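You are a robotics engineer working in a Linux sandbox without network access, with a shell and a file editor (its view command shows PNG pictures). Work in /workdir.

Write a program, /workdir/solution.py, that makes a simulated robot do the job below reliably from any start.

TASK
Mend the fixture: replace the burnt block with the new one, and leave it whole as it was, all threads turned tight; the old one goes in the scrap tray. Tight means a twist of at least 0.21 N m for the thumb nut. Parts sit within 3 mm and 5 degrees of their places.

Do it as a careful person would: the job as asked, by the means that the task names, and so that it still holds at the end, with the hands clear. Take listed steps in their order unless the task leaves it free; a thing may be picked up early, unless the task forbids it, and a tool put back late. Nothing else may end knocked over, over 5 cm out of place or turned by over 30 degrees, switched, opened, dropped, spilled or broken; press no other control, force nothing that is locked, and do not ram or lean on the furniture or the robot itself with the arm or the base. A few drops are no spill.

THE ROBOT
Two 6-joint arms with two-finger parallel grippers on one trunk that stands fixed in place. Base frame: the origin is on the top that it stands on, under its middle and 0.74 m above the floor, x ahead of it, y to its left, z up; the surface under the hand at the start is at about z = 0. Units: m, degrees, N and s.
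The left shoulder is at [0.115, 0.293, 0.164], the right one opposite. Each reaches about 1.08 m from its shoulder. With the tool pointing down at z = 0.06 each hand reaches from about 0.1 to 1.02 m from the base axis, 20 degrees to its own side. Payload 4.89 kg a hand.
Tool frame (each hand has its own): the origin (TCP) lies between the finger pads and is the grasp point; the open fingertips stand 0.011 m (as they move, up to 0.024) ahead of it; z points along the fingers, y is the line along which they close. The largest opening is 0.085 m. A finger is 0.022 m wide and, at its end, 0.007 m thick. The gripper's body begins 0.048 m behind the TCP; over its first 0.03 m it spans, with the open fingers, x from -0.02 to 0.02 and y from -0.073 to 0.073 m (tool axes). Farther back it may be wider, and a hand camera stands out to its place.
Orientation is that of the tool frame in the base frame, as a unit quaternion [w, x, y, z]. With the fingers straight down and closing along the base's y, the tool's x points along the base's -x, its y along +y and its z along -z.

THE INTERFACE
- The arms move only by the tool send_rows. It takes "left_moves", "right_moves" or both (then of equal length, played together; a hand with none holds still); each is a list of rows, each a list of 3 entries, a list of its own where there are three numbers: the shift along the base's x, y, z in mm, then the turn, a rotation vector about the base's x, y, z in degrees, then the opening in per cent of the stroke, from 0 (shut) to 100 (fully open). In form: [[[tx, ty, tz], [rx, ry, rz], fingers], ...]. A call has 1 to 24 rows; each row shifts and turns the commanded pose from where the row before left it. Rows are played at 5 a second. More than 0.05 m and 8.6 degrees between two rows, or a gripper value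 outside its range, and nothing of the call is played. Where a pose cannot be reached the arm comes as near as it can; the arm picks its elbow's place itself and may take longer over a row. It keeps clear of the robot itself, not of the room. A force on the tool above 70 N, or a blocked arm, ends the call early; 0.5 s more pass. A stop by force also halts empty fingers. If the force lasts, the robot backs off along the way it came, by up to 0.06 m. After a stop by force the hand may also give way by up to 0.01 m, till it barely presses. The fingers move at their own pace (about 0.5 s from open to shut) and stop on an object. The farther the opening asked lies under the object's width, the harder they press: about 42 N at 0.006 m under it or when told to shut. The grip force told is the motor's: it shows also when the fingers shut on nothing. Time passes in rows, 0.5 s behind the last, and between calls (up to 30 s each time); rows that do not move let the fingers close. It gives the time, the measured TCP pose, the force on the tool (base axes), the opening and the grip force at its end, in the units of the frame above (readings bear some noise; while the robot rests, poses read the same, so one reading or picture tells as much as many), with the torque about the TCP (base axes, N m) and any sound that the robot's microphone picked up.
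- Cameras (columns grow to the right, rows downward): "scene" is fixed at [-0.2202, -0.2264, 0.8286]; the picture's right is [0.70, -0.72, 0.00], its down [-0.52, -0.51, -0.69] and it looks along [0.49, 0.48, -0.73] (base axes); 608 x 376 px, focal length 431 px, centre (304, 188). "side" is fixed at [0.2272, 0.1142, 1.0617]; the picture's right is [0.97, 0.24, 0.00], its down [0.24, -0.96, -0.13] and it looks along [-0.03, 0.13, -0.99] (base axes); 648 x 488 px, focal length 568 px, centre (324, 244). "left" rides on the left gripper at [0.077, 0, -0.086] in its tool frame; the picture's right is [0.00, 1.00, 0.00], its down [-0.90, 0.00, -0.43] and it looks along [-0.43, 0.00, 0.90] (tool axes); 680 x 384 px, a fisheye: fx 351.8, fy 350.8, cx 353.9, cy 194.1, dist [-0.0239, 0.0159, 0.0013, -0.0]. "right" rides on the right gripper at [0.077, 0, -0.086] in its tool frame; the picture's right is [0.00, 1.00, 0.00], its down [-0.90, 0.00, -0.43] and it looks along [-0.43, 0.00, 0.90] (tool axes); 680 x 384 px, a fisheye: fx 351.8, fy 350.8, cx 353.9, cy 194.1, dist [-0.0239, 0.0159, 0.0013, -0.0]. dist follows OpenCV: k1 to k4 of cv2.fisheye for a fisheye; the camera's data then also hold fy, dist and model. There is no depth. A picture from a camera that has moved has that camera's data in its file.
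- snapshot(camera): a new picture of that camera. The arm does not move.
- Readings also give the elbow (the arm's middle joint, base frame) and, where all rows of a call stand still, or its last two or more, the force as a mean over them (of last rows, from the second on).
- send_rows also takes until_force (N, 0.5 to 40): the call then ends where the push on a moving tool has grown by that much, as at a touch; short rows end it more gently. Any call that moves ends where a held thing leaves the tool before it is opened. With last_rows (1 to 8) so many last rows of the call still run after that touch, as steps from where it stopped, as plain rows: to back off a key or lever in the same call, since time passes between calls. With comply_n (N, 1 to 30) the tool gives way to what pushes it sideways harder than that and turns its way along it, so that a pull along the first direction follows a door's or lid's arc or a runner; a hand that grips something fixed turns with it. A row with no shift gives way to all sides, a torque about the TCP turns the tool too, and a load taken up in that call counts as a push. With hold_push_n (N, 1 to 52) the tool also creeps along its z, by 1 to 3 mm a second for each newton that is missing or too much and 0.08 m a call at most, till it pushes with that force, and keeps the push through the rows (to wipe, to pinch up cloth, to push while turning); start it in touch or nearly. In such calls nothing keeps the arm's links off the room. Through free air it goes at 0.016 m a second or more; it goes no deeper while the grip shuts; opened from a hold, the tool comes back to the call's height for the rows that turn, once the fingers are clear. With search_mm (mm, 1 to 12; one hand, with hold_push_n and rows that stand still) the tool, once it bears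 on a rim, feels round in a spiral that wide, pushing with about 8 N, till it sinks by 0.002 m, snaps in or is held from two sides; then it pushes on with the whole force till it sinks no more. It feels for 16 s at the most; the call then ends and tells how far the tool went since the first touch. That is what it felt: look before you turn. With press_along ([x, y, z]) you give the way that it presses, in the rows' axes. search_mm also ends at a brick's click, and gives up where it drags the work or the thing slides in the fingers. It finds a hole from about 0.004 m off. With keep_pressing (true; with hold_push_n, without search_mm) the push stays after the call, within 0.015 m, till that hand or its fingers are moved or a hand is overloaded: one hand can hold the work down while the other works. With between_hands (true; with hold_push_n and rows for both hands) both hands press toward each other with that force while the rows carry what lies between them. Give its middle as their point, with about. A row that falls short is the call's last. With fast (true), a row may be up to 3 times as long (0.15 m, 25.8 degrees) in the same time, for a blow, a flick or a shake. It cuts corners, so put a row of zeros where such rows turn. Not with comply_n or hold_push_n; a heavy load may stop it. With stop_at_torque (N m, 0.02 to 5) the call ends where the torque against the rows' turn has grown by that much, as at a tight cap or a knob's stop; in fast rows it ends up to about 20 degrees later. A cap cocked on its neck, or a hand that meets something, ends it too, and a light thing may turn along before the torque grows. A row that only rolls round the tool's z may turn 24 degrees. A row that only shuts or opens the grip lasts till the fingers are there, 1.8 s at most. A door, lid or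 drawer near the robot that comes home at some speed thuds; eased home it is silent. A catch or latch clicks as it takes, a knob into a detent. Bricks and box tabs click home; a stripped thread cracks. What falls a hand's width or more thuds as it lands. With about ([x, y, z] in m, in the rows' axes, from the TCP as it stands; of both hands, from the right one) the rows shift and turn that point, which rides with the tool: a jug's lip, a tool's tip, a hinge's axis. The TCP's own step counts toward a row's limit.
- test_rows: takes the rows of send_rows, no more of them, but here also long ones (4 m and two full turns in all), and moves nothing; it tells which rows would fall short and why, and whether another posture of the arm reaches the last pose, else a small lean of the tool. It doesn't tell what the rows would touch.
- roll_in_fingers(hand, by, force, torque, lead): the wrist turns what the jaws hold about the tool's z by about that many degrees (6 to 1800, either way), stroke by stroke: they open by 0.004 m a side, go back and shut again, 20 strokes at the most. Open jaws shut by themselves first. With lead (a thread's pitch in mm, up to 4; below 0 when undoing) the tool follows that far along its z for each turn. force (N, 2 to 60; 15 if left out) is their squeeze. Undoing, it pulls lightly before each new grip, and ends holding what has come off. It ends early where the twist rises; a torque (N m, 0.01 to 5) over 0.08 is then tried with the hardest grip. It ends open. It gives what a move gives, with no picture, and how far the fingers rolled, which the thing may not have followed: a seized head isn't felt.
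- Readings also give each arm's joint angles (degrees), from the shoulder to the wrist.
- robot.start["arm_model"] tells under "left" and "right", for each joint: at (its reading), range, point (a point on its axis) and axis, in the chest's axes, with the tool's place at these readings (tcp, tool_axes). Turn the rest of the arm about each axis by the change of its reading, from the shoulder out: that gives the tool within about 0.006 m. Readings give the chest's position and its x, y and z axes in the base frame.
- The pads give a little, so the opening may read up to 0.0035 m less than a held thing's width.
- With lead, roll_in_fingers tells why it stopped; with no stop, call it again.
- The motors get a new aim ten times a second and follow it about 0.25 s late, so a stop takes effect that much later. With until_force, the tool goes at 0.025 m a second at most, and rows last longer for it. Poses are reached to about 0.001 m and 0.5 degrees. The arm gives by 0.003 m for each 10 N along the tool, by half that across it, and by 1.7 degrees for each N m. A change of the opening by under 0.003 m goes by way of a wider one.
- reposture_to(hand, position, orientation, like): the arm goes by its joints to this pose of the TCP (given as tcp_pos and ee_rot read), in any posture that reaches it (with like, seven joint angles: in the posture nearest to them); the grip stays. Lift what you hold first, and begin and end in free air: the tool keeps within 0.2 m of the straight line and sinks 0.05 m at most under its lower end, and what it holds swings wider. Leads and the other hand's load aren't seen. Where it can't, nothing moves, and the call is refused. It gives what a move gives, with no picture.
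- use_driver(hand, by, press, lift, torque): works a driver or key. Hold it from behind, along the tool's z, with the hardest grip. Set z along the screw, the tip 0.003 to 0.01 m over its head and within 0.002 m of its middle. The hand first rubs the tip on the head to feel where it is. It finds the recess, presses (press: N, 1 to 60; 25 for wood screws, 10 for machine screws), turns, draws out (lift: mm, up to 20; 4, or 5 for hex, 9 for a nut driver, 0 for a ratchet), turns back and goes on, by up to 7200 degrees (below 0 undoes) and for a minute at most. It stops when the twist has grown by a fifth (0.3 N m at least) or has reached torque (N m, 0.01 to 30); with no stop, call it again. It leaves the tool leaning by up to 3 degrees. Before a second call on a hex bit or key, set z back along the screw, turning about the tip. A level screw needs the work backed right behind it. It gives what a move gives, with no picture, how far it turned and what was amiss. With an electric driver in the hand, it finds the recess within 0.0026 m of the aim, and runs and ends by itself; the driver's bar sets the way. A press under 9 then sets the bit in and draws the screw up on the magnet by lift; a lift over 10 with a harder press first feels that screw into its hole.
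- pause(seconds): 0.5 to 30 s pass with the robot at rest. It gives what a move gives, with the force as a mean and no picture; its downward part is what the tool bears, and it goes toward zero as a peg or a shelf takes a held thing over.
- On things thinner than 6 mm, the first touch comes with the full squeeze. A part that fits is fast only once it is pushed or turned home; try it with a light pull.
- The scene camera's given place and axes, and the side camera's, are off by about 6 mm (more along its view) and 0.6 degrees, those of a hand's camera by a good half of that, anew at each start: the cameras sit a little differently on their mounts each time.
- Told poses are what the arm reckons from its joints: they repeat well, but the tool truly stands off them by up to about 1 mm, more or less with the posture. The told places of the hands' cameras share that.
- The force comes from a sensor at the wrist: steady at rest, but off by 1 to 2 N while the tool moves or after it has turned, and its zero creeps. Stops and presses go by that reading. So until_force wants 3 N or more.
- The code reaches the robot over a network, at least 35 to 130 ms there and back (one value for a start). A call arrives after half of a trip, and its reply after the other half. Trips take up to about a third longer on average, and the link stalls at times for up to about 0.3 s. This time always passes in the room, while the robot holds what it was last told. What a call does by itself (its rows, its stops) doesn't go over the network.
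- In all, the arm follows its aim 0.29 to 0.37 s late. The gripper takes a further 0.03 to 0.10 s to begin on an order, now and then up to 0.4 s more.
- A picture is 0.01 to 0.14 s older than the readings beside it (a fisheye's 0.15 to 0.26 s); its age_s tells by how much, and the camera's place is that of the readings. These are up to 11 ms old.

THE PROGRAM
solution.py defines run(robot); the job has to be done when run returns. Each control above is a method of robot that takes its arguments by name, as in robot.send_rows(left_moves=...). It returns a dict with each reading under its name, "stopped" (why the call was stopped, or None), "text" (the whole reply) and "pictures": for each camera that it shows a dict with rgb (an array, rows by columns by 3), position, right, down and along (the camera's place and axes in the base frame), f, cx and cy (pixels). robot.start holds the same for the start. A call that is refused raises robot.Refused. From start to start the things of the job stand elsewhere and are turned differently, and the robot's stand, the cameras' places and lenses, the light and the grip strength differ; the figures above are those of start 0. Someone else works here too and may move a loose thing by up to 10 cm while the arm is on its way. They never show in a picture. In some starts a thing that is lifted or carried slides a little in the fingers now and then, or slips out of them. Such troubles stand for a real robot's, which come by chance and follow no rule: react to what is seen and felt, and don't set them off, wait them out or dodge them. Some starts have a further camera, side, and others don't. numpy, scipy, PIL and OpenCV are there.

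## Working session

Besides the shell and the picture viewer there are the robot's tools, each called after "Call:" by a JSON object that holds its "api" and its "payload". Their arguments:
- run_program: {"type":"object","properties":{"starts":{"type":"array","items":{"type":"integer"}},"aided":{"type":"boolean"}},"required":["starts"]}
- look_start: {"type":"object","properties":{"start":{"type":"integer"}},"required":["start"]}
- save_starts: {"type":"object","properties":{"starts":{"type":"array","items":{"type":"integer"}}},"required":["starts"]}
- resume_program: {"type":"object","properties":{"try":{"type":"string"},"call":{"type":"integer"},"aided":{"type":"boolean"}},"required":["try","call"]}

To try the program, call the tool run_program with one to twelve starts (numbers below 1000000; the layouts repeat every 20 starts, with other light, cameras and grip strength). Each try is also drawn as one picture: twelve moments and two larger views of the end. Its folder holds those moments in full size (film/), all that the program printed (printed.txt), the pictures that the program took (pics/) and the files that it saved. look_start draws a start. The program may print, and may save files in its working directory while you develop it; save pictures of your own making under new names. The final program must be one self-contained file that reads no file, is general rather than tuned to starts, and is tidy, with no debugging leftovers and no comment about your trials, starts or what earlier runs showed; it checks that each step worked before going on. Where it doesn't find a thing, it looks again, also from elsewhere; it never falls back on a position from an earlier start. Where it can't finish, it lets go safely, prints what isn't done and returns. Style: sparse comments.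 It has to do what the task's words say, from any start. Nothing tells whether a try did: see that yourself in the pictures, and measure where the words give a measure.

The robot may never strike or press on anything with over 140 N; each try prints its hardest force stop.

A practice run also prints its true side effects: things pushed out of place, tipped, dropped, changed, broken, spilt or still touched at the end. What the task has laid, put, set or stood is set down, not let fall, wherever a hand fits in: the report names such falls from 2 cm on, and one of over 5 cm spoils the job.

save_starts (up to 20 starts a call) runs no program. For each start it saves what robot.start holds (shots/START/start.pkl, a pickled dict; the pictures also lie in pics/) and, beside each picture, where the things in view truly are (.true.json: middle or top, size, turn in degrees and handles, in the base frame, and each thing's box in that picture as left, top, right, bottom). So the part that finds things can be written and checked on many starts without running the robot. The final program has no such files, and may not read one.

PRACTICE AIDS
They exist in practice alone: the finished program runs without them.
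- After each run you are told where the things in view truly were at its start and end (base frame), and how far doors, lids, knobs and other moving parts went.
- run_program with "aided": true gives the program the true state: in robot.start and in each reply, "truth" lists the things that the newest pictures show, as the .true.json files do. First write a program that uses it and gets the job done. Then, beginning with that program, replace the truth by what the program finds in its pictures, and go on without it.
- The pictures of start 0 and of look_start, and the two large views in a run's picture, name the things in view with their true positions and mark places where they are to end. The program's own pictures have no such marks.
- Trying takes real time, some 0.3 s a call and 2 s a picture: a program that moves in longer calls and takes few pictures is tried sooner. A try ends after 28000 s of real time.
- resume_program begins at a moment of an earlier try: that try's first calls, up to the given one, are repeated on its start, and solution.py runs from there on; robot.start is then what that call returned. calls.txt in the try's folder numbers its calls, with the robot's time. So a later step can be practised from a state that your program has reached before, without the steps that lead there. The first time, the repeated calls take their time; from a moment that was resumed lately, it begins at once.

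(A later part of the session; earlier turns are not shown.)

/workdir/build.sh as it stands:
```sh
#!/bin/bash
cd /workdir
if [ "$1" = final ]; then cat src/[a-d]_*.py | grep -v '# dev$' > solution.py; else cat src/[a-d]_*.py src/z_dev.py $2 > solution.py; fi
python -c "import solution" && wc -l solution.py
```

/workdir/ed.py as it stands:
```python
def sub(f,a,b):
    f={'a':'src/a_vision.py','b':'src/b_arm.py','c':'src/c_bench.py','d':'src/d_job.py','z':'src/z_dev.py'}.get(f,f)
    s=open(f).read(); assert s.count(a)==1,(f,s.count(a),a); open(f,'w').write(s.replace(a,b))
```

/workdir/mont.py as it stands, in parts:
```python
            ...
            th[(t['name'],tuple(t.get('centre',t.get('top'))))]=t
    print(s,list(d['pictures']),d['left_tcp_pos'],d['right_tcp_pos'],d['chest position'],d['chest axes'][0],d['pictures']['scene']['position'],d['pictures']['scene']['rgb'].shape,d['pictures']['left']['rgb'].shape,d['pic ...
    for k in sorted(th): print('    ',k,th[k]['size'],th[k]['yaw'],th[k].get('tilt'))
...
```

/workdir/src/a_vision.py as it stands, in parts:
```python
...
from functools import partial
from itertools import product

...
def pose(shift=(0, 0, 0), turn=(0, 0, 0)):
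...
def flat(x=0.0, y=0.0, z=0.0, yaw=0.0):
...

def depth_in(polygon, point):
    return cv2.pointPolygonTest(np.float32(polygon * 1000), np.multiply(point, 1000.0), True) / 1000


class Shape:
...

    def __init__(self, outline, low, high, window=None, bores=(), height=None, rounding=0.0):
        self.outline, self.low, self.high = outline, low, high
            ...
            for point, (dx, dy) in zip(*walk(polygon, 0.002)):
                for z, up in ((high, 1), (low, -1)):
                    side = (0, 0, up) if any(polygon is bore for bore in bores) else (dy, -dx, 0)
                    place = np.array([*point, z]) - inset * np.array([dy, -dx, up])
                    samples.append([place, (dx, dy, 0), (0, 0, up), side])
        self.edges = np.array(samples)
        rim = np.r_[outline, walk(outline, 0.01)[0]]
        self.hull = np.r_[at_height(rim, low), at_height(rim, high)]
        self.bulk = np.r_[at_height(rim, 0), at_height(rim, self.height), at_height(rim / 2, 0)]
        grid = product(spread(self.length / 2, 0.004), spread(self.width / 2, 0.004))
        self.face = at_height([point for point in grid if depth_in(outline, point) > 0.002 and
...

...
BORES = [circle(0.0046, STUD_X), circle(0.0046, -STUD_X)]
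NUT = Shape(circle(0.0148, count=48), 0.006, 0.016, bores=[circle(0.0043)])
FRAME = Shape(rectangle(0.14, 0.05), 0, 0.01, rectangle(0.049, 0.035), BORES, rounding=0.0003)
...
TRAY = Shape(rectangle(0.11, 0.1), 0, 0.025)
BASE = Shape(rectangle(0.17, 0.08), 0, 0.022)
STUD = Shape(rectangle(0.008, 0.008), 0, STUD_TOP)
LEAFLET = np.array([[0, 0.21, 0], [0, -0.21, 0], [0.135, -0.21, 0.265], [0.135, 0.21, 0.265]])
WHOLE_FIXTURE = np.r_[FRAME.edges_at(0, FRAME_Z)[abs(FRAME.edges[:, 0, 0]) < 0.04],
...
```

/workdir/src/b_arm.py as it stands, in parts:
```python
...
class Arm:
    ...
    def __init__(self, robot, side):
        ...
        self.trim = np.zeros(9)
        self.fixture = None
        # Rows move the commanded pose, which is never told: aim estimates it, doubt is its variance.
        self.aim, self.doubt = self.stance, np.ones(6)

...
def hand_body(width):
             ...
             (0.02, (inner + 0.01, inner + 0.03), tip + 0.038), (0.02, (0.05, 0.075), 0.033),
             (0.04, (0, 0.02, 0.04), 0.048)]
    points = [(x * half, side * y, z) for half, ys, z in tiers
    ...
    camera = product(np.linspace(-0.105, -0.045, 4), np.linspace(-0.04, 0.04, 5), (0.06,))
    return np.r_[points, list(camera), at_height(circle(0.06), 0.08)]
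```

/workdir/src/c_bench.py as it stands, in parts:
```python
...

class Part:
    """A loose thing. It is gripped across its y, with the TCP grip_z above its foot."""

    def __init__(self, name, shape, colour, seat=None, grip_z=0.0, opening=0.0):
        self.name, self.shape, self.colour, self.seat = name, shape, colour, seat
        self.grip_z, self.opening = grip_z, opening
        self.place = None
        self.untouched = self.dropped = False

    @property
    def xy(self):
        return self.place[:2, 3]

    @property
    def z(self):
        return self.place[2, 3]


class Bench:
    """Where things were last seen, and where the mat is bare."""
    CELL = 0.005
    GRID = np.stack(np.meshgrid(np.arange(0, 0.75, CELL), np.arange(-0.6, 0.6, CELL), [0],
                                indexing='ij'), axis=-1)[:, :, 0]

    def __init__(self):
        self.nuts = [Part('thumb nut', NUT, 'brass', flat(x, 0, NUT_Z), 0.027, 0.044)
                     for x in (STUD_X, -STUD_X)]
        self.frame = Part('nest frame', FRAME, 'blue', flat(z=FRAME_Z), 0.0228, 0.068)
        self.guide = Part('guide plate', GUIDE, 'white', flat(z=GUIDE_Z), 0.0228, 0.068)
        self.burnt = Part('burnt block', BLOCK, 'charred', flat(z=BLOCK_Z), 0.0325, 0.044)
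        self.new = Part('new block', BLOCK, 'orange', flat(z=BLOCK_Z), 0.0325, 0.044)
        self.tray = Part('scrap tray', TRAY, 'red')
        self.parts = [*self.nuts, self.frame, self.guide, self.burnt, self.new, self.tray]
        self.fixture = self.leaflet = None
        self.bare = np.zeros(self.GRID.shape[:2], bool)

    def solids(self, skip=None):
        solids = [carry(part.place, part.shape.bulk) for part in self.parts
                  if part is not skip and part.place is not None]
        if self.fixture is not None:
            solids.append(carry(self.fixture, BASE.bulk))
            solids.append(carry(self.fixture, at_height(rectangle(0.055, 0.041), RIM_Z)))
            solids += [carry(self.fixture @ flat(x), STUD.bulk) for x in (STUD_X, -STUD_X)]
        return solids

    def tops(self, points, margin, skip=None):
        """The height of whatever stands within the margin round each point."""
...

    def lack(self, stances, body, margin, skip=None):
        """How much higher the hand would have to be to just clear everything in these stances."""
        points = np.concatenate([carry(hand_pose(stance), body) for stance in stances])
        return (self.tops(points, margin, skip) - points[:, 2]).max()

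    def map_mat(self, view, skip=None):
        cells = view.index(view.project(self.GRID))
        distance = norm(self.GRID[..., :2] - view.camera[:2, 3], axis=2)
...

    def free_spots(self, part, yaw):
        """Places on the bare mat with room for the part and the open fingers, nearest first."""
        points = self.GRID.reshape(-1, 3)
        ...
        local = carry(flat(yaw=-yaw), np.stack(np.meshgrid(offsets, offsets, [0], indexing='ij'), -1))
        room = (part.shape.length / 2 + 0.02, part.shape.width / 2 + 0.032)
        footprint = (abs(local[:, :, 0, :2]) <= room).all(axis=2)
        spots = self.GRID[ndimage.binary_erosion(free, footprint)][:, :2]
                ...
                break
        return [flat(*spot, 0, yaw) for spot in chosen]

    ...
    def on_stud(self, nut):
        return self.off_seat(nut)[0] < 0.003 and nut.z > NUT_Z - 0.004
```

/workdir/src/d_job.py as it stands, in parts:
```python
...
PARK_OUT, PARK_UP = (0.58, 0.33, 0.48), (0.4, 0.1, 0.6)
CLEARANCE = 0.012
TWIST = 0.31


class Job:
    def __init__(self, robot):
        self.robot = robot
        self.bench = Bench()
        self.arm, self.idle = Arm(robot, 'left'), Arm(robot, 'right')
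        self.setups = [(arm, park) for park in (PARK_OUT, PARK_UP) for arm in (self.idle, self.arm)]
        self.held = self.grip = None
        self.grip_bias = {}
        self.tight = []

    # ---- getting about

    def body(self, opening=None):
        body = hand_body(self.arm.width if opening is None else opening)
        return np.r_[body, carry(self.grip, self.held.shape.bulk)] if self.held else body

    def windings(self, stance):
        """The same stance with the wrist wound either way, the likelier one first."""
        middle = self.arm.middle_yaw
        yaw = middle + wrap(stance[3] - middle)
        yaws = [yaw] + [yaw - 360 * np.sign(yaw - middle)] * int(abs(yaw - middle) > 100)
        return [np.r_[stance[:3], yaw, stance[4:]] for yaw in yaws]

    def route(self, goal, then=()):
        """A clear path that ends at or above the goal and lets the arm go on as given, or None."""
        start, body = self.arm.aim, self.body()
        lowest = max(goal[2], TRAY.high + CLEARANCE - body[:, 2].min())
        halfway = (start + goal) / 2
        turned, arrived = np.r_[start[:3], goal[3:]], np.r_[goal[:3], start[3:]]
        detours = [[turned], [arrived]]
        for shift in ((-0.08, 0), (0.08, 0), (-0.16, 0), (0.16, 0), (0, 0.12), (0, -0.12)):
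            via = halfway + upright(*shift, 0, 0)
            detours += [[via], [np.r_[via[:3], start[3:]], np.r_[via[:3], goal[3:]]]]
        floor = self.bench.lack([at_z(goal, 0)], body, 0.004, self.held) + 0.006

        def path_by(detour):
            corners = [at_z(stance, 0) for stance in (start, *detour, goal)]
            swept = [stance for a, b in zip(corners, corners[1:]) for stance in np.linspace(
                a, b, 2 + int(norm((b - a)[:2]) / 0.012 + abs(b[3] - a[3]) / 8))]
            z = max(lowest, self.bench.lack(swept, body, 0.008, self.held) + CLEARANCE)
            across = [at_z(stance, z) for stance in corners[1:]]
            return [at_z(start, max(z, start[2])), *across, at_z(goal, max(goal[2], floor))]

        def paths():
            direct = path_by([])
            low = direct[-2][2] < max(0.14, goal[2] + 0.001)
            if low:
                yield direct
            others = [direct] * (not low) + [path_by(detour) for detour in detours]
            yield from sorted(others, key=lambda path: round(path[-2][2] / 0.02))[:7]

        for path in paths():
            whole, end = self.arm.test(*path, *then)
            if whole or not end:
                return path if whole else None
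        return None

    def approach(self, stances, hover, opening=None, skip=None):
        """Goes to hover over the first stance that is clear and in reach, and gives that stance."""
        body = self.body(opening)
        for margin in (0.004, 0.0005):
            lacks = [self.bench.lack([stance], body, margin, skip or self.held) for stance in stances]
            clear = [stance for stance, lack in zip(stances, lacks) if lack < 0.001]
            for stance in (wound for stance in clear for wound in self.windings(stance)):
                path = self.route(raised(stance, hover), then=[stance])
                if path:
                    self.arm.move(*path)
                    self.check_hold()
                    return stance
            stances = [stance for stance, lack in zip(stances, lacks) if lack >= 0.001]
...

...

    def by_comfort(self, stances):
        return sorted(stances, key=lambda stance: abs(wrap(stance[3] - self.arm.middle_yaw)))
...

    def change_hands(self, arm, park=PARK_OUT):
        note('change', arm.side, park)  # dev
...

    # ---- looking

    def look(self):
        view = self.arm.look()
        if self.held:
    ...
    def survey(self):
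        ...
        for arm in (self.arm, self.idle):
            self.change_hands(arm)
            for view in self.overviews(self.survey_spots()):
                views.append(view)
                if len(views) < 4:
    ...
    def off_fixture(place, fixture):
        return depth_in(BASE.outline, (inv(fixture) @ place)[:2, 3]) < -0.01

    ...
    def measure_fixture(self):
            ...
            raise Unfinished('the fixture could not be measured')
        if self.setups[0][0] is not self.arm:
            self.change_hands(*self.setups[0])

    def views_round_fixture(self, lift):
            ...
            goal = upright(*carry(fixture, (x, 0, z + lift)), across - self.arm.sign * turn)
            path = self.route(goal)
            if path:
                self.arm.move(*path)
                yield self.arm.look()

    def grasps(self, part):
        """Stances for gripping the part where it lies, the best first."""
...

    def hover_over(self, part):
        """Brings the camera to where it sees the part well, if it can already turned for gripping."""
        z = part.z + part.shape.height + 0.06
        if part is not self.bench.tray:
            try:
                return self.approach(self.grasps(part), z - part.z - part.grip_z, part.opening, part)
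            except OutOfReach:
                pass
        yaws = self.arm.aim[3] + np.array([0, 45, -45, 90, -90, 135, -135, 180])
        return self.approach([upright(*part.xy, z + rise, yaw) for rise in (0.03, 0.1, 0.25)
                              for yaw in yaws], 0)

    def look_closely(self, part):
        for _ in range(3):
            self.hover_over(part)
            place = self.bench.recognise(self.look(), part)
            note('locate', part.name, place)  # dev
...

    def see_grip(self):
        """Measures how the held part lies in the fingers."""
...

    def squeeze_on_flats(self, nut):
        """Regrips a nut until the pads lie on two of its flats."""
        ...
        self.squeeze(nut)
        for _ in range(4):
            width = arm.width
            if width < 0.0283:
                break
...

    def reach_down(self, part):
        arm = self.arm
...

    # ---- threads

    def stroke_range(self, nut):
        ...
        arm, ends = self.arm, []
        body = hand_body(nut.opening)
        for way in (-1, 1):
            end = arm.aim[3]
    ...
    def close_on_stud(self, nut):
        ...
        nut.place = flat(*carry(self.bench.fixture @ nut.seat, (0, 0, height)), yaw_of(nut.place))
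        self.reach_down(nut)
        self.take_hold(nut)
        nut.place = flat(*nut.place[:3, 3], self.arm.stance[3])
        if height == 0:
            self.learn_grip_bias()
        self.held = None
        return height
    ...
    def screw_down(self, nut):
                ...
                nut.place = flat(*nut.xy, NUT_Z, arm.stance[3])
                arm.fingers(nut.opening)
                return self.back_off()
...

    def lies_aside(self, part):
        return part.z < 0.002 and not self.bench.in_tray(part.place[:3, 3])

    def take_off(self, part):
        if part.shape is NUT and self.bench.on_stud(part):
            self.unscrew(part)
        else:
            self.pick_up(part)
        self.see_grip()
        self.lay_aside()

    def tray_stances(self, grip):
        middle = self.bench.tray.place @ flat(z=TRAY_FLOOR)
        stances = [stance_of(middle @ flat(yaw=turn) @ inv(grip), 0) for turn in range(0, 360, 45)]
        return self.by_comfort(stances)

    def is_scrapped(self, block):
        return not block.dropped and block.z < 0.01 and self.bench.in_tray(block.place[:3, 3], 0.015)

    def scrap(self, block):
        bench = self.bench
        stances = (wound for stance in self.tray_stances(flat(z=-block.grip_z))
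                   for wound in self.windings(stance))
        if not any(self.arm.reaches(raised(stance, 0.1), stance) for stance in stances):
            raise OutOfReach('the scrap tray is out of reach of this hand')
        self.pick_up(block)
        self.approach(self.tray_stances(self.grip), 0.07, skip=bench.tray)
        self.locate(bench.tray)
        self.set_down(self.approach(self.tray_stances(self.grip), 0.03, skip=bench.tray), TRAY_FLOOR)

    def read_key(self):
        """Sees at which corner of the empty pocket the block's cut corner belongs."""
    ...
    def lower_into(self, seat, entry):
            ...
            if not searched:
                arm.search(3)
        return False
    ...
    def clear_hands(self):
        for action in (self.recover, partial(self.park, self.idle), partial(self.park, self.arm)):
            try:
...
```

View /workdir/v/m.png

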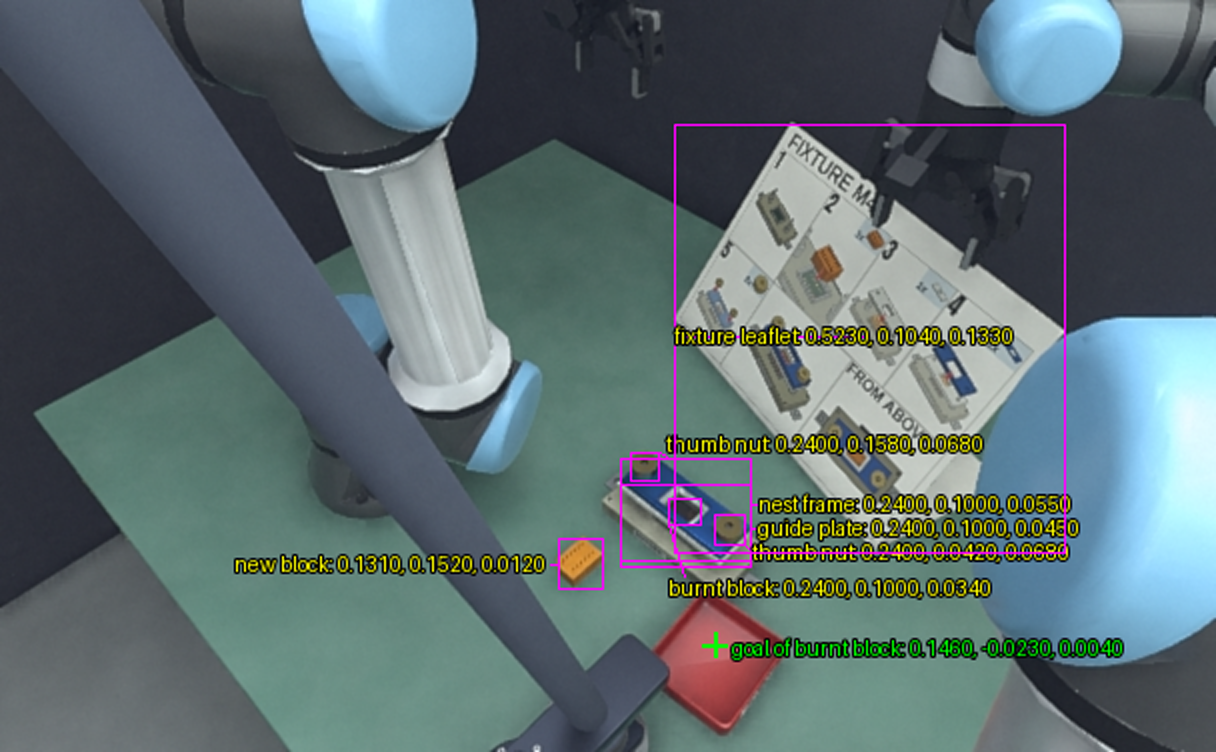

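```bash
cd /workdir && cp -r src dev/src_010 && cat > e1.py <<'E'
from ed import sub
# ---- shapes
sub('a','''    def __init__(self, outline, low, high, window=None, bores=(), height=None, rounding=0.0):''',
'''    def __init__(self, outline, low, high, window=None, bores=(), hub=None, height=None, rounding=0.0):''')
sub('a','''                for z, up in ((high, 1), (low, -1)):
                    side = (0, 0, up) if any(polygon is bore for bore in bores) else (dy, -dx, 0)
                    place = np.array([*point, z]) - inset * np.array([dy, -dx, up])
                    samples.append([place, (dx, dy, 0), (0, 0, up), side])
        self.edges = np.array(samples)
        rim = np.r_[outline, walk(outline, 0.01)[0]]
        self.hull = np.r_[at_height(rim, low), at_height(rim, high)]
        self.bulk = np.r_[at_height(rim, 0), at_height(rim, self.height), at_height(rim / 2, 0)]
''','''                for z, up in ((high, 1), (low * (polygon is outline), -1)):
                    side = (0, 0, up) if any(polygon is bore for bore in bores) else (dy, -dx, 0)
                    place = np.array([*point, z]) - inset * np.array([dy, -dx, up])
                    samples.append([place, (dx, dy, 0), (0, 0, up), side])
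        if hub is not None:
            samples += [[(*point, 0), (*way, 0), (0, 0, -1), (0, 0, -1)]
                        for point, way in zip(*walk(hub, 0.002))]
        self.edges = np.array(samples)
        rim = np.r_[outline, walk(outline, 0.01)[0]]
        foot = at_height(rim / 2 if hub is None else hub, 0)
        self.hull = np.r_[at_height(rim, low), at_height(rim, high), foot]
        self.bulk = np.r_[at_height(rim, low), at_height(rim, self.height), foot]
        self.middle = np.array([0, 0, (low + high) / 2])
''')
sub('a','bores=[circle(0.0043)])','bores=[circle(0.0043)], hub=circle(0.008, count=24))')
# ---- arm
sub('b','''        self.fixture = None
''','''        self.fixture = None
        self.pivot = np.array(robot.start['arm_model'][side]['point'][0][:2])
''')
sub('b','''    def look(self):
''','''    def wrist(self, stance):
        """Points round the wrist's three joints, which swing low when the hand leans."""
        hand = hand_pose(stance)
        last = carry(hand, (0, 0, 0.242))
        x, y = last[:2] - self.pivot
        pan = np.arctan2(y, x) + self.sign * np.arcsin(0.134 / max(np.hypot(x, y), 0.134))
        across = np.array([-np.sin(pan), np.cos(pan), 0])
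        back = np.cross(hand[:3, 2], across)
        middle = last + 0.1 * back / norm(back)
        ball = np.r_[at_height(circle(0.055, count=6), -0.02), [(0, 0, -0.06)]]
        return np.r_[last + ball, middle + ball, middle + 0.127 * self.sign * across + ball]

    def look(self):
''')
sub('b','''             (0.04, (0, 0.02, 0.04), 0.048)]''','''             (0.02, (0, 0.025), 0.048)]''')
sub('b','''at_height(circle(0.06), 0.08)]''','''at_height(circle(0.045), 0.076), at_height(circle(0.045), 0.15)]''')
# ---- bench
sub('c','''    def lack(self, stances, body, margin, skip=None):
        """How much higher the hand would have to be to just clear everything in these stances."""
        points = np.concatenate([carry(hand_pose(stance), body) for stance in stances])
        return (self.tops(points, margin, skip) - points[:, 2]).max()

''','')
sub('d','''    def windings(self, stance):''','''    def lack(self, stances, body, margin, skip=None):
        """How much higher the hand would have to be to just clear everything in these stances."""
        points = np.concatenate([np.r_[carry(hand_pose(stance), body), self.arm.wrist(stance)]
                                 for stance in stances])
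        return (self.bench.tops(points, margin, skip or self.held) - points[:, 2]).max()

    def windings(self, stance):''')
s=open('src/d_job.py').read()
s=s.replace('self.bench.lack([at_z(goal, 0)], body, 0.004, self.held)','self.lack([at_z(goal, 0)], body, 0.004)')
s=s.replace('self.bench.lack(swept, body, 0.008, self.held)','self.lack(swept, body, 0.008)')
s=s.replace('self.bench.lack([stance], body, margin, skip or self.held)','self.lack([stance], body, margin, skip)')
s=s.replace('self.bench.lack(','self.lack(')
open('src/d_job.py','w').write(s)
E
python e1.py; grep -n "lack(" src/*.py
cat > t7.py <<'E'
from tw import *
ims=[]
for run,ns in (('010_start16',(6,7,9,38)),):
    for n in ns:
        v=load(run,n); ims.append(draw(v,[(BASE.edges,v.bench.fixture)],sc=1,tag=f'{run} {n}'))
mont(ims,2)
E
python t7.py
```

```text
src/d_job.py:29:    def lack(self, stances, body, margin, skip=None):
src/d_job.py:52:        floor = self.lack([at_z(goal, 0)], body, 0.004) + 0.006
src/d_job.py:58:            z = max(lowest, self.lack(swept, body, 0.008) + CLEARANCE)
src/d_job.py:80:            lacks = [self.lack([stance], body, margin, skip) for stance in stances]
src/d_job.py:467:            while abs(end + 45 * way - arm.middle_yaw) < 171 and self.lack(
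```

View /workdir/v/m.png

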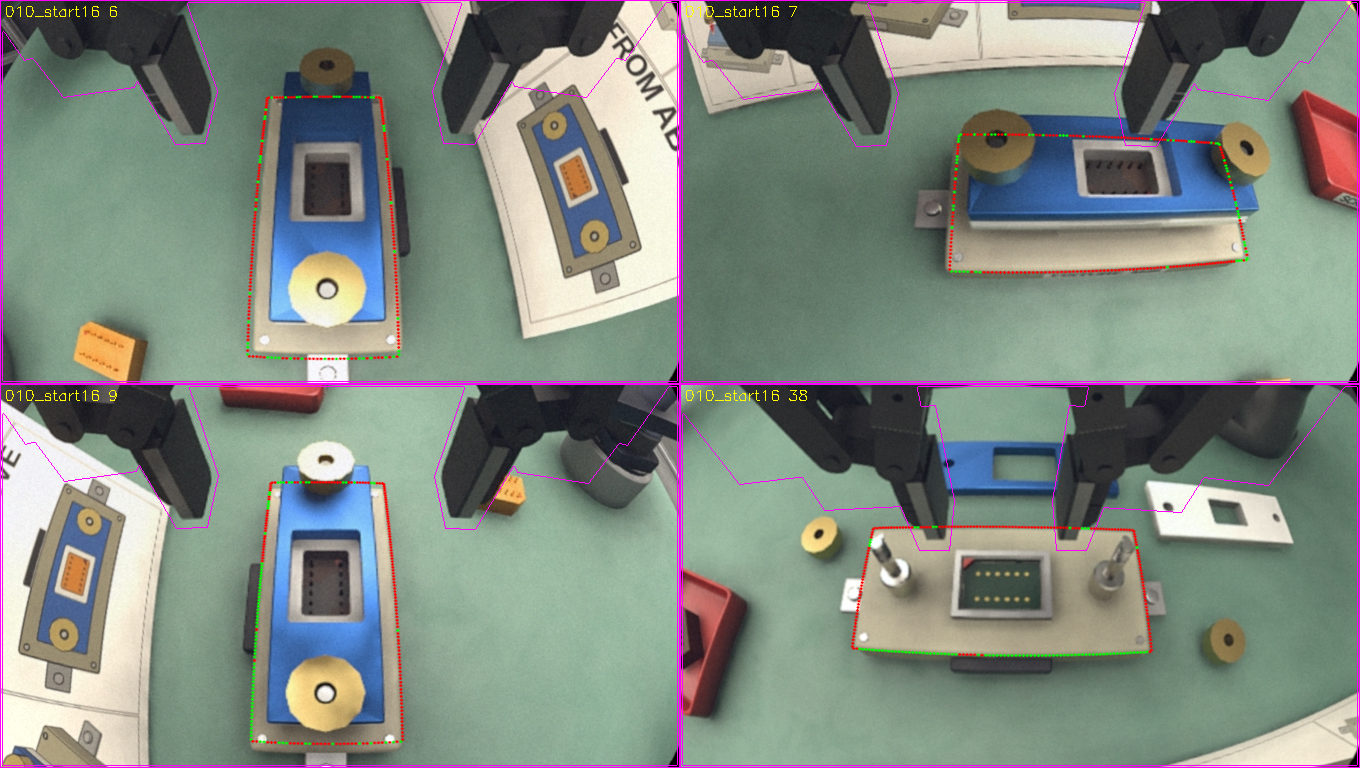

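```bash
cd /workdir && cat > e2.py <<'E'
from ed import sub
import re
def cut(f,start,end,new):
    f={'a':'src/a_vision.py','b':'src/b_arm.py','c':'src/c_bench.py','d':'src/d_job.py'}[f]
    s=open(f).read(); assert s.count(start)==1,(start,s.count(start)); i=s.index(start); j=s.index(end,i)
    open(f,'w').write(s[:i]+new+s[j:])
if __name__=='__main__':
  cut('c','class Part:','class Bench:','''class Part:
    """A loose thing. It is gripped across its y, with the TCP grip_z above its foot."""

    def __init__(self, name, shape, colour, seat=None, grip_z=0.0, gap=0.0):
        self.name, self.shape, self.colour, self.seat = name, shape, colour, seat
        self.grip_z, self.gap = grip_z, gap
        self.place = None
        self.untouched = self.upset = self.dropped = False
        self.missed = []

    @property
    def middle(self):
        return carry(self.place, self.shape.middle)

    @property
    def xy(self):
        return self.middle[:2]

    @property
    def z(self):
        return self.place[2, 3]

    @property
    def top(self):
        return carry(self.place, self.shape.bulk)[:, 2].max()

    @property
    def level(self):
        return tilt_of(self.place) < 4

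    def span(self, stance):
        """The part's size along the line on which the fingers close in this stance."""
        return np.ptp(carry(self.place, self.shape.hull) @ hand_pose(stance)[:3, 1])


''')
  cut('c','        self.nuts = [Part(','        self.tray = Part','''        self.nuts = [Part('thumb nut', NUT, 'brass', flat(x, 0, NUT_Z), 0.027, 0.014)
                     for x in (STUD_X, -STUD_X)]
        self.frame = Part('nest frame', FRAME, 'blue', flat(z=FRAME_Z), 0.0228, 0.018)
        self.guide = Part('guide plate', GUIDE, 'white', flat(z=GUIDE_Z), 0.0228, 0.018)
        self.burnt = Part('burnt block', BLOCK, 'charred', flat(z=BLOCK_Z), 0.0325, 0.014)
        self.new = Part('new block', BLOCK, 'orange', flat(z=BLOCK_Z), 0.0325, 0.014)
''')
  cut('c','    def solids(self','    def tops(','''    def solids(self, skip=None):
        solids = [carry(part.place, points) for part in self.parts
                  if part is not skip and part.place is not None
                  for points in (TRAY_SOLIDS if part is self.tray else [part.shape.bulk])]
        if self.fixture is not None:
            solids += [carry(self.fixture, points) for points in FIXTURE_SOLIDS]
        return solids

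''')
  sub('a','''def depth_in(''','''def box(length, width, height, x=0.0, y=0.0):
    corners = rectangle(length, width) + (x, y)
    return np.r_[at_height(corners, 0), at_height(corners, height)]


def depth_in(''')
  cut('a','BASE = Shape','LEAFLET =','''TRAY_SOLIDS = [box(0.11, 0.1, TRAY_FLOOR), *(box(0.006, 0.1, 0.025, x) for x in (-0.052, 0.052)),
               *(box(0.11, 0.006, 0.025, 0, y) for y in (-0.047, 0.047))]
BASE = rectangle(0.17, 0.08)
FIXTURE_SOLIDS = [box(0.17, 0.08, BLOCK_Z), box(0.055, 0.041, RIM_Z),
                  *(box(0.016, 0.016, GUIDE_Z, x) for x in (STUD_X, -STUD_X)),
                  *(box(0.008, 0.008, STUD_TOP, x) for x in (STUD_X, -STUD_X))]
''')
  sub('d','BASE.outline','BASE')
  cut('d','CLEARANCE = 0.012','    def lack(','''CLEARANCE = 0.012
LEAN_LIMITS = (-40, -25), (40, 62)
TWIST = 0.31


def righting_lean(grip):
    """The lean of the hand at which a part in this grip is as nearly upright as it can get."""
    x, y, _ = grip[:3, 2]
    return np.clip(np.array([y, -x]) * tilt_of(grip) / max(np.hypot(x, y), 1e-9), *LEAN_LIMITS)


class Job:
    def __init__(self, robot):
        self.robot = robot
        self.bench = Bench()
        self.arm, self.idle = left, right = Arm(robot, 'left'), Arm(robot, 'right')
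        self.setups = [(right, PARK_OUT), (left, PARK_UP), (right, PARK_UP), (left, PARK_OUT)]
        self.setup = self.held = self.grip = None
        self.tight = []

    # ---- getting about

    def body(self):
        body = hand_body(self.arm.width)
        return np.r_[body, carry(self.grip, self.held.shape.bulk)] if self.held else body

''')
  cut('d','    def route(self','    def by_comfort','''    def route(self, goal, then=()):
        """A clear path that ends at or above the goal and lets the arm go on as given, or None."""
        aim, body = self.arm.aim, self.body()
        start, end = (np.r_[stance[:4], np.clip(stance[4:], -15, 15)] for stance in (aim, goal))
        lowest = max(goal[2], TRAY.high + CLEARANCE - body[:, 2].min())
        detours = [[np.r_[start[:3], end[3:]]], [np.r_[end[:3], start[3:]]]]
        for shift in ((-0.08, 0), (0.08, 0), (-0.16, 0), (0.16, 0), (0, 0.12), (0, -0.12)):
            via = (start + end) / 2 + upright(*shift, 0, 0)
            detours += [[via], [np.r_[via[:3], start[3:]], np.r_[via[:3], end[3:]]]]
        floor = self.lack([at_z(goal, 0)], body, 0.0005) + 0.006

        def path_by(detour):
            corners = [at_z(stance, 0) for stance in (aim, start, *detour, end, goal)]
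            swept = [stance for a, b in zip(corners, corners[1:]) for stance in np.linspace(
                a, b, 2 + int(norm((b - a)[:2]) / 0.012 + norm((b - a)[3:]) / 8))]
            z = max(lowest, self.lack(swept, body, 0.008) + CLEARANCE)
            across = [at_z(stance, z) for stance in corners[2:]]
            rise = [at_z(stance, max(z, aim[2])) for stance in corners[:2]]
            return [*rise, *across, at_z(goal, max(goal[2], floor))]

        def paths():
            direct = path_by([])
            low = direct[-2][2] < max(0.14, goal[2] + 0.001)
            if low:
                yield direct
            others = [direct] * (not low) + [path_by(detour) for detour in detours]
            yield from sorted(others, key=lambda path: round(path[-2][2] / 0.02))[:7]

        for path in paths():
            whole, arrives = self.arm.test(*path, *then)
            if whole or not arrives:
                return path if whole else None
        return None

    def travel(self, goal, then=()):
        """Goes by a clear path to the goal or above it; tells whether there was one."""
        path = self.route(goal, then)
        if path:
            self.arm.move(*path, step=0.02 if self.held else 0.04)
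            self.check_hold()
        return bool(path)

    def approach(self, stances, hover, part=None):
        """Hovers over the first stance that is clear and in reach, if need be to grip this part."""
        def is_clear(stance, margin):
            if part is None:
                return self.lack([stance], self.body(), margin) < 0.001
            body = np.r_[hand_body(part.span(stance)), hand_body(part.span(stance) + part.gap)]
            return self.lack([stance], body, margin, part) < 0.001

        def clear_ones():
            narrow = []
            for stance in stances:
                if is_clear(stance, 0.004):
                    yield stance
                else:
                    narrow.append(stance)
            yield from (stance for stance in narrow if is_clear(stance, 0.0005))

        for stance in islice(clear_ones(), 40):
            for wound in self.windings(stance):
                if self.travel(raised(wound, hover), then=[wound]):
                    return wound
        raise OutOfReach('there is no clear way for the hand')

''')
  sub('a','from itertools import product','from itertools import islice, product')
  cut('d','    def change_hands(self','    # ---- looking','''    def centre_hand(self):
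        if self.bench.fixture is not None:
            self.travel(upright(*self.bench.fixture[:2, 3], 0.2, 0))

    def change_hands(self, arm, park=PARK_OUT):
        """Makes this arm the working one and parks the other."""
        if self.setup == (arm, park):
            return
        note('change', arm.side, park)  # dev
        self.setup = None
        self.centre_hand()
        self.park(self.idle)
        if arm is not self.arm:
            self.park(self.arm)
            self.arm, self.idle = arm, self.arm
            if arm.fixture is not None:
                self.bench.fixture = arm.fixture
            self.centre_hand()
        self.park(self.idle, park)
        self.setup = arm, park

''')
  sub('d','''                    self.change_hands(arm)
                    views = [arm.look()]''','''                    self.change_hands(arm)
                    self.centre_hand()
                    views = [arm.look()]''')
  sub('d','''        if self.setups[0][0] is not self.arm:
            self.change_hands(*self.setups[0])
''','')
  sub('d','''            path = self.route(goal)
            if path:
                self.arm.move(*path)
                yield self.arm.look()
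''','''            if self.travel(goal):
                yield self.arm.look()
''')
  cut('d','    def grasps(self','    def look_closely','''    def hover_over(self, part):
        """Brings the camera to where it sees the part well, if it can already turned for gripping."""
        z = part.top + 0.06
        if part is not self.bench.tray:
            with suppress(OutOfReach):
                return self.approach(self.square_grasps(part), z - part.z - part.grip_z, part)
        yaws = self.arm.aim[3] + np.array([0, 45, -45, 90, -90, 135, -135, 180])
        return self.approach([upright(*part.xy, z + rise, yaw) for rise in (0.03, 0.1, 0.25)
                              for yaw in yaws], 0)

''')
  cut('d','    def see_grip(self','    def squeeze_on_flats','''    def see_slide(self):
        """Sees how far the held part has slid down in the fingers."""
        view, edges = self.arm.look(), self.held.shape.edges
        axes, place = view.hand[:3, :3], view.hand @ self.grip
        slides = [axes @ (0, y, z - 0.003) for y, z in product(spread(0.001, 0.0005), spread(0.008, 0.0005))]
        rough = sweep(view, edges, [place], slides)

        def model(numbers, _):
            return pose(axes[:, 1:] @ (numbers * (0.001, 0.003))) @ rough

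        numbers, support = fit_edges([view], edges, model, np.zeros(2))
        slide = (model(numbers, view) - place)[:3, 3] @ axes[:, 2]
        note('slide', self.held.name, self.grip, slide * 1000, support)  # dev
        if support > 0.4 and abs(slide) > 0.0015:
            self.grip = flat(z=slide) @ self.grip

    # ---- gripping and letting go

    def square_grasps(self, part):
        """Upright stances for gripping a level part across its width, the best first."""
        level = flat(*part.xy, part.z, yaw_of(part.place))
        turns = range(0, 360, 45 if part.shape is NUT else 180)
        slides = {NUT: (0,), BLOCK: (0, 0.008, -0.008)}.get(part.shape, (0, 0.02, -0.02))
        return [stance for rise in (0, 0.003) for slide in slides for stance in self.by_comfort(
            [stance_of(level @ flat(slide, 0, part.grip_z + rise, turn), 0) for turn in turns])]

    def odd_grasps(self, part):
        """Stances for gripping a part that lies askew or hemmed in, first those that can right it."""
        x, y, up = part.place[:3, :3].T
        lines = [(x, 0), (y, 0), (up, 20)]
        if part.shape is NUT:
            across = flat(yaw=np.degrees(np.arctan2(up[1], up[0])))[:3, 1]
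            lines[:2] = [(carry(pose(turn=up * turn), across), 0) for turn in range(0, 180, 30)]
        lines += [(flat(yaw=yaw)[:3, 0], 400) for yaw in range(0, 180, 30)]
        slides = (0, 0.025, -0.025) if part.shape.length > 0.1 else (0,)
        rated = []
        for (line, cost), way in product(lines, (1, -1)):
            if abs(line[2]) > 0.7:
                continue
            ahead = np.cross(way * line, (0, 0, 1)) / np.hypot(*line[:2])
            frame = pose(part.middle)
            frame[:3, :3] = np.c_[ahead, way * line, np.cross(ahead, way * line)]
            if part.span(stance_of(frame, 0)) > 0.06:
                continue
            aligned = np.clip(np.degrees(np.arctan2(up @ ahead, up @ frame[:3, 2])), -25, 55)
            for lean, slide, rise in product({-25, 0, 30, 55, round(aligned)}, slides, (0, 2, 4, 6, 9)):
                hand = frame @ pose(turn=(0, lean, 0)) @ flat(z=0.018)
                hand = pose(x * slide + (0, 0, rise / 1000)) @ hand
                grip = inv(hand) @ part.place
                final = righting_lean(grip)
                left_over = tilt_of(pose(turn=(*final, 0)) @ grip)
                effort = (3 * left_over + 0.5 * abs(lean) + 0.6 * norm(final) + 100 * abs(line[2]) +
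                          0.1 * abs(wrap(yaw_of(frame) - self.arm.middle_yaw)) + rise ** 2 + 1000 * abs(slide))
                rated.append((cost + effort, stance_of(hand, 0)))
        return [stance for _, stance in sorted(rated, key=lambda entry: entry[0])]

    def holds(self):
        return self.held is not None and self.arm.width > self.arm.opening + 0.004

    def check_hold(self):
        if self.held and not self.holds():
            raise Setback(f'the {self.held.name} slipped out of the fingers')

    def squeeze(self, part):
        self.arm.fingers(0 if part.upset else part.shape.width - 0.018, rows=2)
        width = self.arm.width
        if not (width > 0.006 if part.upset else -0.005 < width - part.shape.width < 0.003):
            raise Setback(f'the fingers did not close on the {part.name}')

''')
  cut('d','    def reach_down(self','    # ---- threads','''    def reach_down(self, part, grasps):
        """Brings the open fingers round the part, in a grasp that has not missed it before."""
        def is_new(stance):
            errors = [inv(hand_pose(stance)) @ hand_pose(other) for other in part.missed]
            return all(norm(error[:3, 3]) > 0.0025 or np.trace(error) < 3.97 for error in errors)

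        arm = self.arm
        stance = self.approach(sorted(grasps, key=is_new, reverse=True), 0.025, part)
        part.missed.append(stance)
        if abs(arm.opening - part.span(stance) - part.gap) > 0.001:
            arm.fingers(part.span(stance) + part.gap)
        if arm.feel(stance, 6) and arm.stance[2] > stance[2] + 0.003:
            raise Setback(f'the fingers met something on the way to the {part.name}')

    def take_hold(self, part):
        """Closes the fingers on the part, which centres and squares it between them."""
        part.untouched = False
        if part.shape is NUT and not part.upset:
            self.squeeze_on_flats(part)
        else:
            self.squeeze(part)
        grip = inv(self.arm.hand) @ part.place
        skew = 0 if part.upset else wrap(yaw_of(grip), 360 if part.shape is NUT else 180)
        shift = (0, -carry(grip, part.shape.middle)[1], 0)
        self.held, self.grip, part.missed = part, nudged(grip, shift, (0, 0, -skew)), []

    def pick_up(self, part):
        """Lifts the part; it is left marked as upset if it could not be gripped squarely."""
        arm, bench = self.arm, self.bench
        if bench.seated(part):
            turn = yaw_of(inv(bench.fixture @ part.seat) @ part.place)
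            part.place = bench.fixture @ part.seat @ flat(yaw=180 * round(turn / 180))
        try:
            self.reach_down(part, self.square_grasps(part) if part.level else [])
        except OutOfReach:
            if bench.seated(part):
                raise
            self.reach_down(part, self.odd_grasps(part))
            part.upset = True
        self.take_hold(part)
        on_studs = part.shape is not BLOCK and part.top > GUIDE_Z
        if arm.feel(raised(arm.aim, max((STUD_TOP + 0.006 - self.foot_z()) * on_studs, 0.012)), 20):
            self.check_hold()
            raise Setback(f'the {part.name} is caught')
        self.check_hold()

    def let_go(self):
        part = self.held
        part.place = self.arm.hand @ self.grip
        if not part.upset:
            part.place = flat(*part.place[:3, 3], yaw_of(part.place))
        self.arm.fingers(min(max(self.arm.width, part.shape.width) + part.gap, Arm.STROKE))
        self.held, part.dropped = None, False

    def back_off(self, by=0.04):
        self.arm.move(raised(self.arm.aim, by))

    def stance_for(self, place):
        """The stance that brings a squarely held part to this pose."""
        return stance_of(place @ inv(flat(*self.grip[:3, 3], yaw_of(self.grip))), self.arm.aim[3])

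    def foot_z(self):
        place = self.arm.hand @ self.grip
        return carry(place, self.held.shape.bulk)[:, 2].min() if self.held.upset else place[2, 3]

    def is_down(self, z, slack):
        """Whether the held part has come down to this height; it may have slid in the fingers."""
        self.check_hold()
        if self.foot_z() > z + slack:
            self.see_slide()
        return self.foot_z() < z + slack

    def set_down(self, stance, z):
        part = self.held
        touched = self.arm.feel(raised(stance, -0.015), 4, step=0.003)
        note('set_down', part.name, touched, round((self.foot_z() - z) * 1000, 1), np.round(stance[3:]))  # dev
        if not (self.is_down(z, 0.016 if part.upset else 0.006) and touched):
            raise Setback(f'the {part.name} found no footing')
        sink = self.foot_z() - z
        self.let_go()
        part.place[2, 3] -= sink
        self.back_off()

    def lay_aside(self):
        """Sets the held part down on the bare mat, as nearly upright as the hand can lean."""
        part, arm, stances = self.held, self.arm, []
        part.place = arm.hand @ self.grip
        lean = righting_lean(self.grip) * part.upset
        first = arm.middle_yaw if part.shape is NUT else arm.aim[3]
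        for turn in (0, 90, -90, 45, -45, 135, -135, 180) if part.upset else (0, 90):
            stance = np.r_[0, 0, 0, first + turn, lean]
            bulk = carry(hand_pose(stance) @ self.grip, part.shape.bulk)
            middle, *footprint = bounding_box(bulk)
            stances.append([np.r_[spot - middle, -bulk[:, 2].min(), stance[3:]]
                            for spot in self.bench.free_spots(part, *footprint)])
        by_rank = [options[rank] for rank in range(12) for options in stances if rank < len(options)]
        self.set_down(self.approach(by_rank, 0.03), 0.0)

    def recover(self):
        """Leaves the hand empty, open and clear after a setback."""
        arm, part = self.arm, self.held
        if self.holds():
            try:
                if not arm.feel(raised(arm.aim, 0.04), 12):
                    self.see_slide()
                    self.look()
                    return self.lay_aside()
            except Setback:
                if self.holds():
                    arm.feel(at_z(arm.aim, 0.01), 4)
        if self.held:
            lost = not self.holds()
            self.let_go()
            if lost:
                part.dropped = True
                part.place[2, 3] = min(part.z, self.bench.tops(part.middle[None], 0, part)[0])
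        elif arm.width > arm.opening + 0.002:
            arm.fingers(min(arm.width + 0.012, Arm.STROKE))
        if arm.aim[2] < 0.12:
            arm.feel(at_z(arm.aim, min(arm.aim[2] + 0.04, 0.12)), 15, step=0.005)

    def insist(self, part, done, act):
        """Looks at the part and acts on it until it is seen to be as wanted."""
        reason, changes = 'it does not stay as it should', 0
        for _ in range(16):
            try:
                self.change_hands(*self.setups[changes % len(self.setups)])
                if self.arm.opening < part.shape.width + part.gap - 0.001:
                    self.arm.fingers(part.shape.width + part.gap)
                self.locate(part)
                if done(part):
                    return
                act(part)
            except (Setback, self.robot.Refused) as setback:
                reason = str(setback)
                print(f'Setback with the {part.name}: {reason}')
                self.recover()
                if isinstance(setback, OutOfReach):
                    changes += 1
                else:
                    part.upset = not part.untouched
        raise Unfinished(f'{part.name}: {reason}')

''')
  sub('d','''        body = hand_body(nut.opening)
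''','''        body = hand_body(NUT.width + nut.gap)
''')
  sub('d','''        self.reach_down(nut)
        self.take_hold(nut)
        nut.place = flat(*nut.place[:3, 3], self.arm.stance[3])
        if height == 0:
            self.learn_grip_bias()
''','''        self.reach_down(nut, self.square_grasps(nut))
        self.take_hold(nut)
''')
  sub('d','arm.fingers(nut.opening)','arm.fingers(NUT.width + nut.gap)')
  cut('d','    def lies_aside(self','    def read_key','''    def lies_aside(self, part):
        return part.level and part.z < 0.002 and not self.bench.in_tray(part.middle)

    def take_off(self, part):
        if part.shape is NUT and self.bench.on_stud(part):
            self.unscrew(part)
        else:
            self.pick_up(part)
        self.lay_aside()

    def tray_stances(self, grip):
        middle = self.bench.tray.place @ flat(z=TRAY_FLOOR)
        stances = [stance_of(middle @ flat(yaw=turn) @ pose(-grip[:3, 3]), 0) for turn in range(0, 360, 45)]
        return self.by_comfort(stances)

    def is_scrapped(self, block):
        return not block.dropped and block.middle[2] < 0.03 and self.bench.in_tray(block.middle, 0.01)

    def scrap(self, block):
        stances = (wound for stance in self.tray_stances(flat(z=-block.grip_z))
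                   for wound in self.windings(stance))
        if not any(self.arm.reaches(raised(stance, 0.1), stance) for stance in stances):
            raise OutOfReach('the scrap tray is out of reach of this hand')
        block.dropped = False
        self.pick_up(block)
        if block.upset:
            return self.lay_aside()
        self.locate(self.bench.tray)
        self.set_down(self.approach(self.tray_stances(self.grip), 0.03), TRAY_FLOOR)

''')
  sub('d','''        self.pick_up(part)
        seat = bench''','''        self.pick_up(part)
        if part.upset:
            return self.lay_aside()
        seat = bench''')
  sub('d','''            path = self.route(raised(stance, hover), then=[stance])
            if path:
                arm.move(*path)
                break
''','''            if self.travel(raised(stance, hover), then=[stance]):
                break
''')
  sub('d','''        for _ in range(4):
            self.check_hold()
            self.see_grip()''','''        for _ in range(3):
            self.check_hold()
            self.see_slide()''')
  sub('d','arm.search(3)','arm.search(4)')
  sub('d','''        for action in (self.recover, partial(self.park, self.idle), partial(self.park, self.arm)):''',
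  '''        for action in (self.recover, self.centre_hand, partial(self.park, self.idle),
                       partial(self.park, self.arm)):''')
  sub('c','''        return self.off_seat(nut)[0] < 0.003 and nut.z > NUT_Z - 0.004''','''        return nut.level and self.off_seat(nut)[0] < 0.003 and nut.z > NUT_Z - 0.004''')
E
python e2.py && cat >> ed.py <<'E'
def cut(f,start,end,new):
    f={'a':'src/a_vision.py','b':'src/b_arm.py','c':'src/c_bench.py','d':'src/d_job.py'}.get(f,f)
    s=open(f).read(); assert s.count(start)==1,(start,s.count(start)); i=s.index(start); j=s.index(end,i)
    open(f,'w').write(s[:i]+new+s[j:])
E
grep -n "opening\b" src/d_job.py; grep -n "see_grip\|STUD\.\|BASE" src/*.py; ./build.sh dev
```

```text
342:        return self.held is not None and self.arm.width > self.arm.opening + 0.004
376:        if abs(arm.opening - part.span(stance) - part.gap) > 0.001:
483:        elif arm.width > arm.opening + 0.002:
494:                if self.arm.opening < part.shape.width + part.gap - 0.001:
src/a_vision.py:136:BASE = rectangle(0.17, 0.08)
src/d_job.py:202:        return depth_in(BASE, (inv(fixture) @ place)[:2, 3]) < -0.01
1663 solution.py
```

```bash
cd /workdir && cat > e3.py <<'E'
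from ed import *
sub('c','''    def free_spots(self, part, yaw):
        """Places on the bare mat with room for the part and the open fingers, nearest first."""''','''    def free_spots(self, part, length, width, yaw):
        """Spots on the bare mat with room for this footprint and the open fingers, nearest first."""''')
sub('c','''        room = (part.shape.length / 2 + 0.02, part.shape.width / 2 + 0.032)
''','''        room = (max(length / 2 + 0.02, 0.045), width / 2 + 0.032)
''')
sub('c','''        return [flat(*spot, 0, yaw) for spot in chosen]''','''        return chosen''')
sub('d','''    def look_closely(self''','''    def views_round(self, point):
        """Pictures of a spot from up to four sides."""
        middle = self.arm.middle_yaw
        way = 1 if self.arm.aim[3] < middle else -1
        for side in (-135, -45, 45, 135):
            goals = [upright(*point[:2], point[2] + 0.075, middle + way * side + turn)
                     for turn in (0, -25, 25)]
            goals.sort(key=lambda goal: max(self.lack([goal], self.body(), 0.004), -0.01))
            if any(self.travel(raised(goal, rise)) for rise in (0, 0.08) for goal in goals):
                yield self.look()

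    def look_closely(self''')
E
python e3.py
cat > dev/x_drop.py <<'E'


def _drops(self):
    bench = self.bench
    rng = np.random.default_rng(int(abs(self.robot.start['right_tcp_pos'][0]) * 1e4))
    def truth(part):
        ts = [t for t in (_L['truth'] or []) if t['name'].startswith(part.name)]
        if part.shape is NUT:
            other = [n for n in bench.nuts if n is not part][0]
            ts = [t for t in ts if norm(np.array(t['centre']) - other.middle) > 0.012]
        return ts[0] if ts else None
    def drop(part, spreadxy, maxlean):
        arm = self.arm
        for _ in range(20):
            xy = bench.fixture[:2, 3] + rng.uniform(-1, 1, 2) * spreadxy
            goal = np.r_[xy, rng.uniform(0.1, 0.12), arm.middle_yaw + rng.uniform(-90, 90), rng.uniform(-1, 1, 2) * maxlean]
            if self.travel(goal): break
        self.let_go(); part.upset = True
        part.place = flat(*part.xy, 0)
        arm.fingers(Arm.STROKE)
        self.travel(upright(*xy, 0.22, arm.aim[3])); self.look()
        t = truth(part)
        if t is None:
            self.travel(upright(*xy, 0.3, 0)); self.look(); t = truth(part)
        first = _L['n']
        if t is None: raise Setback('lost')
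        part.place = flat(*(np.array(t['centre']) - part.shape.middle), t['yaw'])
        p = np.array(t['centre']) + np.r_[rng.normal(0, 0.005, 2), 0]
        n = len(list(self.views_round(p)))
        note('DROP', bench.parts.index(part), first, n, t)
    def repick(part):
        part.upset = True
        lines = [upright(*part.xy, max(part.middle[2] + 0.018, 0.0262) + r, yaw) for r in (0, 0.004, 0.008) for yaw in yaw_of(part.place) + np.r_[0, 180, 90, 270, 45, 135, 225, 315]]
        gap, part.gap = part.gap, 0.014 if part.shape is NUT else 0.03
        try: self.reach_down(part, lines)
        finally: part.gap = gap
        self.take_hold(part)
        self.arm.feel(raised(self.arm.aim, 0.03), 20)
    def series(part, count, first):
        try:
            for i in range(count):
                if i == 0:
                    self.arm.fingers(part.shape.width + part.gap); self.locate(part); first(part)
                else: repick(part)
                drop(part, (0.1, 0.13) if count > 1 else (0.06, 0.07), 25 if count > 1 else 0)
            if count > 1:
                repick(part); self.lay_aside()
        except Setback as e:
            note('SERIES', e); self.recover()
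    self.change_hands(*self.setups[0])
    series(bench.nuts[0], 9, self.unscrew)
    self.insist(bench.nuts[1], self.lies_aside, self.take_off)
    which = rng.integers(2)
    for part in (bench.frame, bench.guide):
        self.insist(part, self.lies_aside, self.take_off)
    series(bench.burnt, 4, self.pick_up)
    series(bench.new, 6, self.pick_up)
    for part in (bench.frame, bench.guide)[::1 - 2 * which]:
        series(part, 1, self.pick_up)
Job.steps = lambda self: [('a', self.survey), ('b', self.measure_fixture), ('drops', partial(_drops, self))]
E
./build.sh dev dev/x_drop.py
```

```text
1734 solution.py
```

Call:
{"api": "run_program", "payload": {"starts": [6], "aided": true}}

```text
start 6: the program ran to its end; ended at 970 s after 642 calls; force stops 0; side effects: none; picture: runs/011_start6/film.png
truly, at the start (base frame, m): new block middle [0.387, -0.143, 0.012], turned 20.0 degrees; guide plate middle [0.29, 0.05, 0.045], turned -90.0 degrees; nest frame middle [0.29, 0.05, 0.055], turned -90.0 degrees; thumb nut middle [0.29, 0.108, 0.068], turned -90.0 degrees; thumb nut middle [0.29, -0.008, 0.068], turned -90.0 degrees; burnt block middle [0.29, 0.05, 0.034], turned -90.0 degrees; head scrap top [0.18, -0.16, 0.004], turned -79.0 degrees; fixture leaflet middle [0.563, 0.123, 0.133], turned -105.0 degrees
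truly, at the end (base frame, m): new block middle [0.201, -0.035, 0.015], turned -155.0 degrees; guide plate middle [0.284, 0.211, 0.005], turned 151.0 degrees; nest frame middle [0.372, 0.056, 0.02], turned -41.0 degrees; thumb nut middle [0.198, 0.102, 0.008], turned 29.0 degrees; thumb nut middle [0.291, -0.105, 0.008], turned -23.0 degrees; burnt block middle [0.145, 0.166, 0.015], turned -4.0 degrees; head scrap top [0.18, -0.16, 0.004], turned -79.0 degrees; fixture leaflet middle [0.565, 0.123, 0.133], turned -105.0 degrees
The fixture is mended and the burnt block lies in the scrap tray.
```

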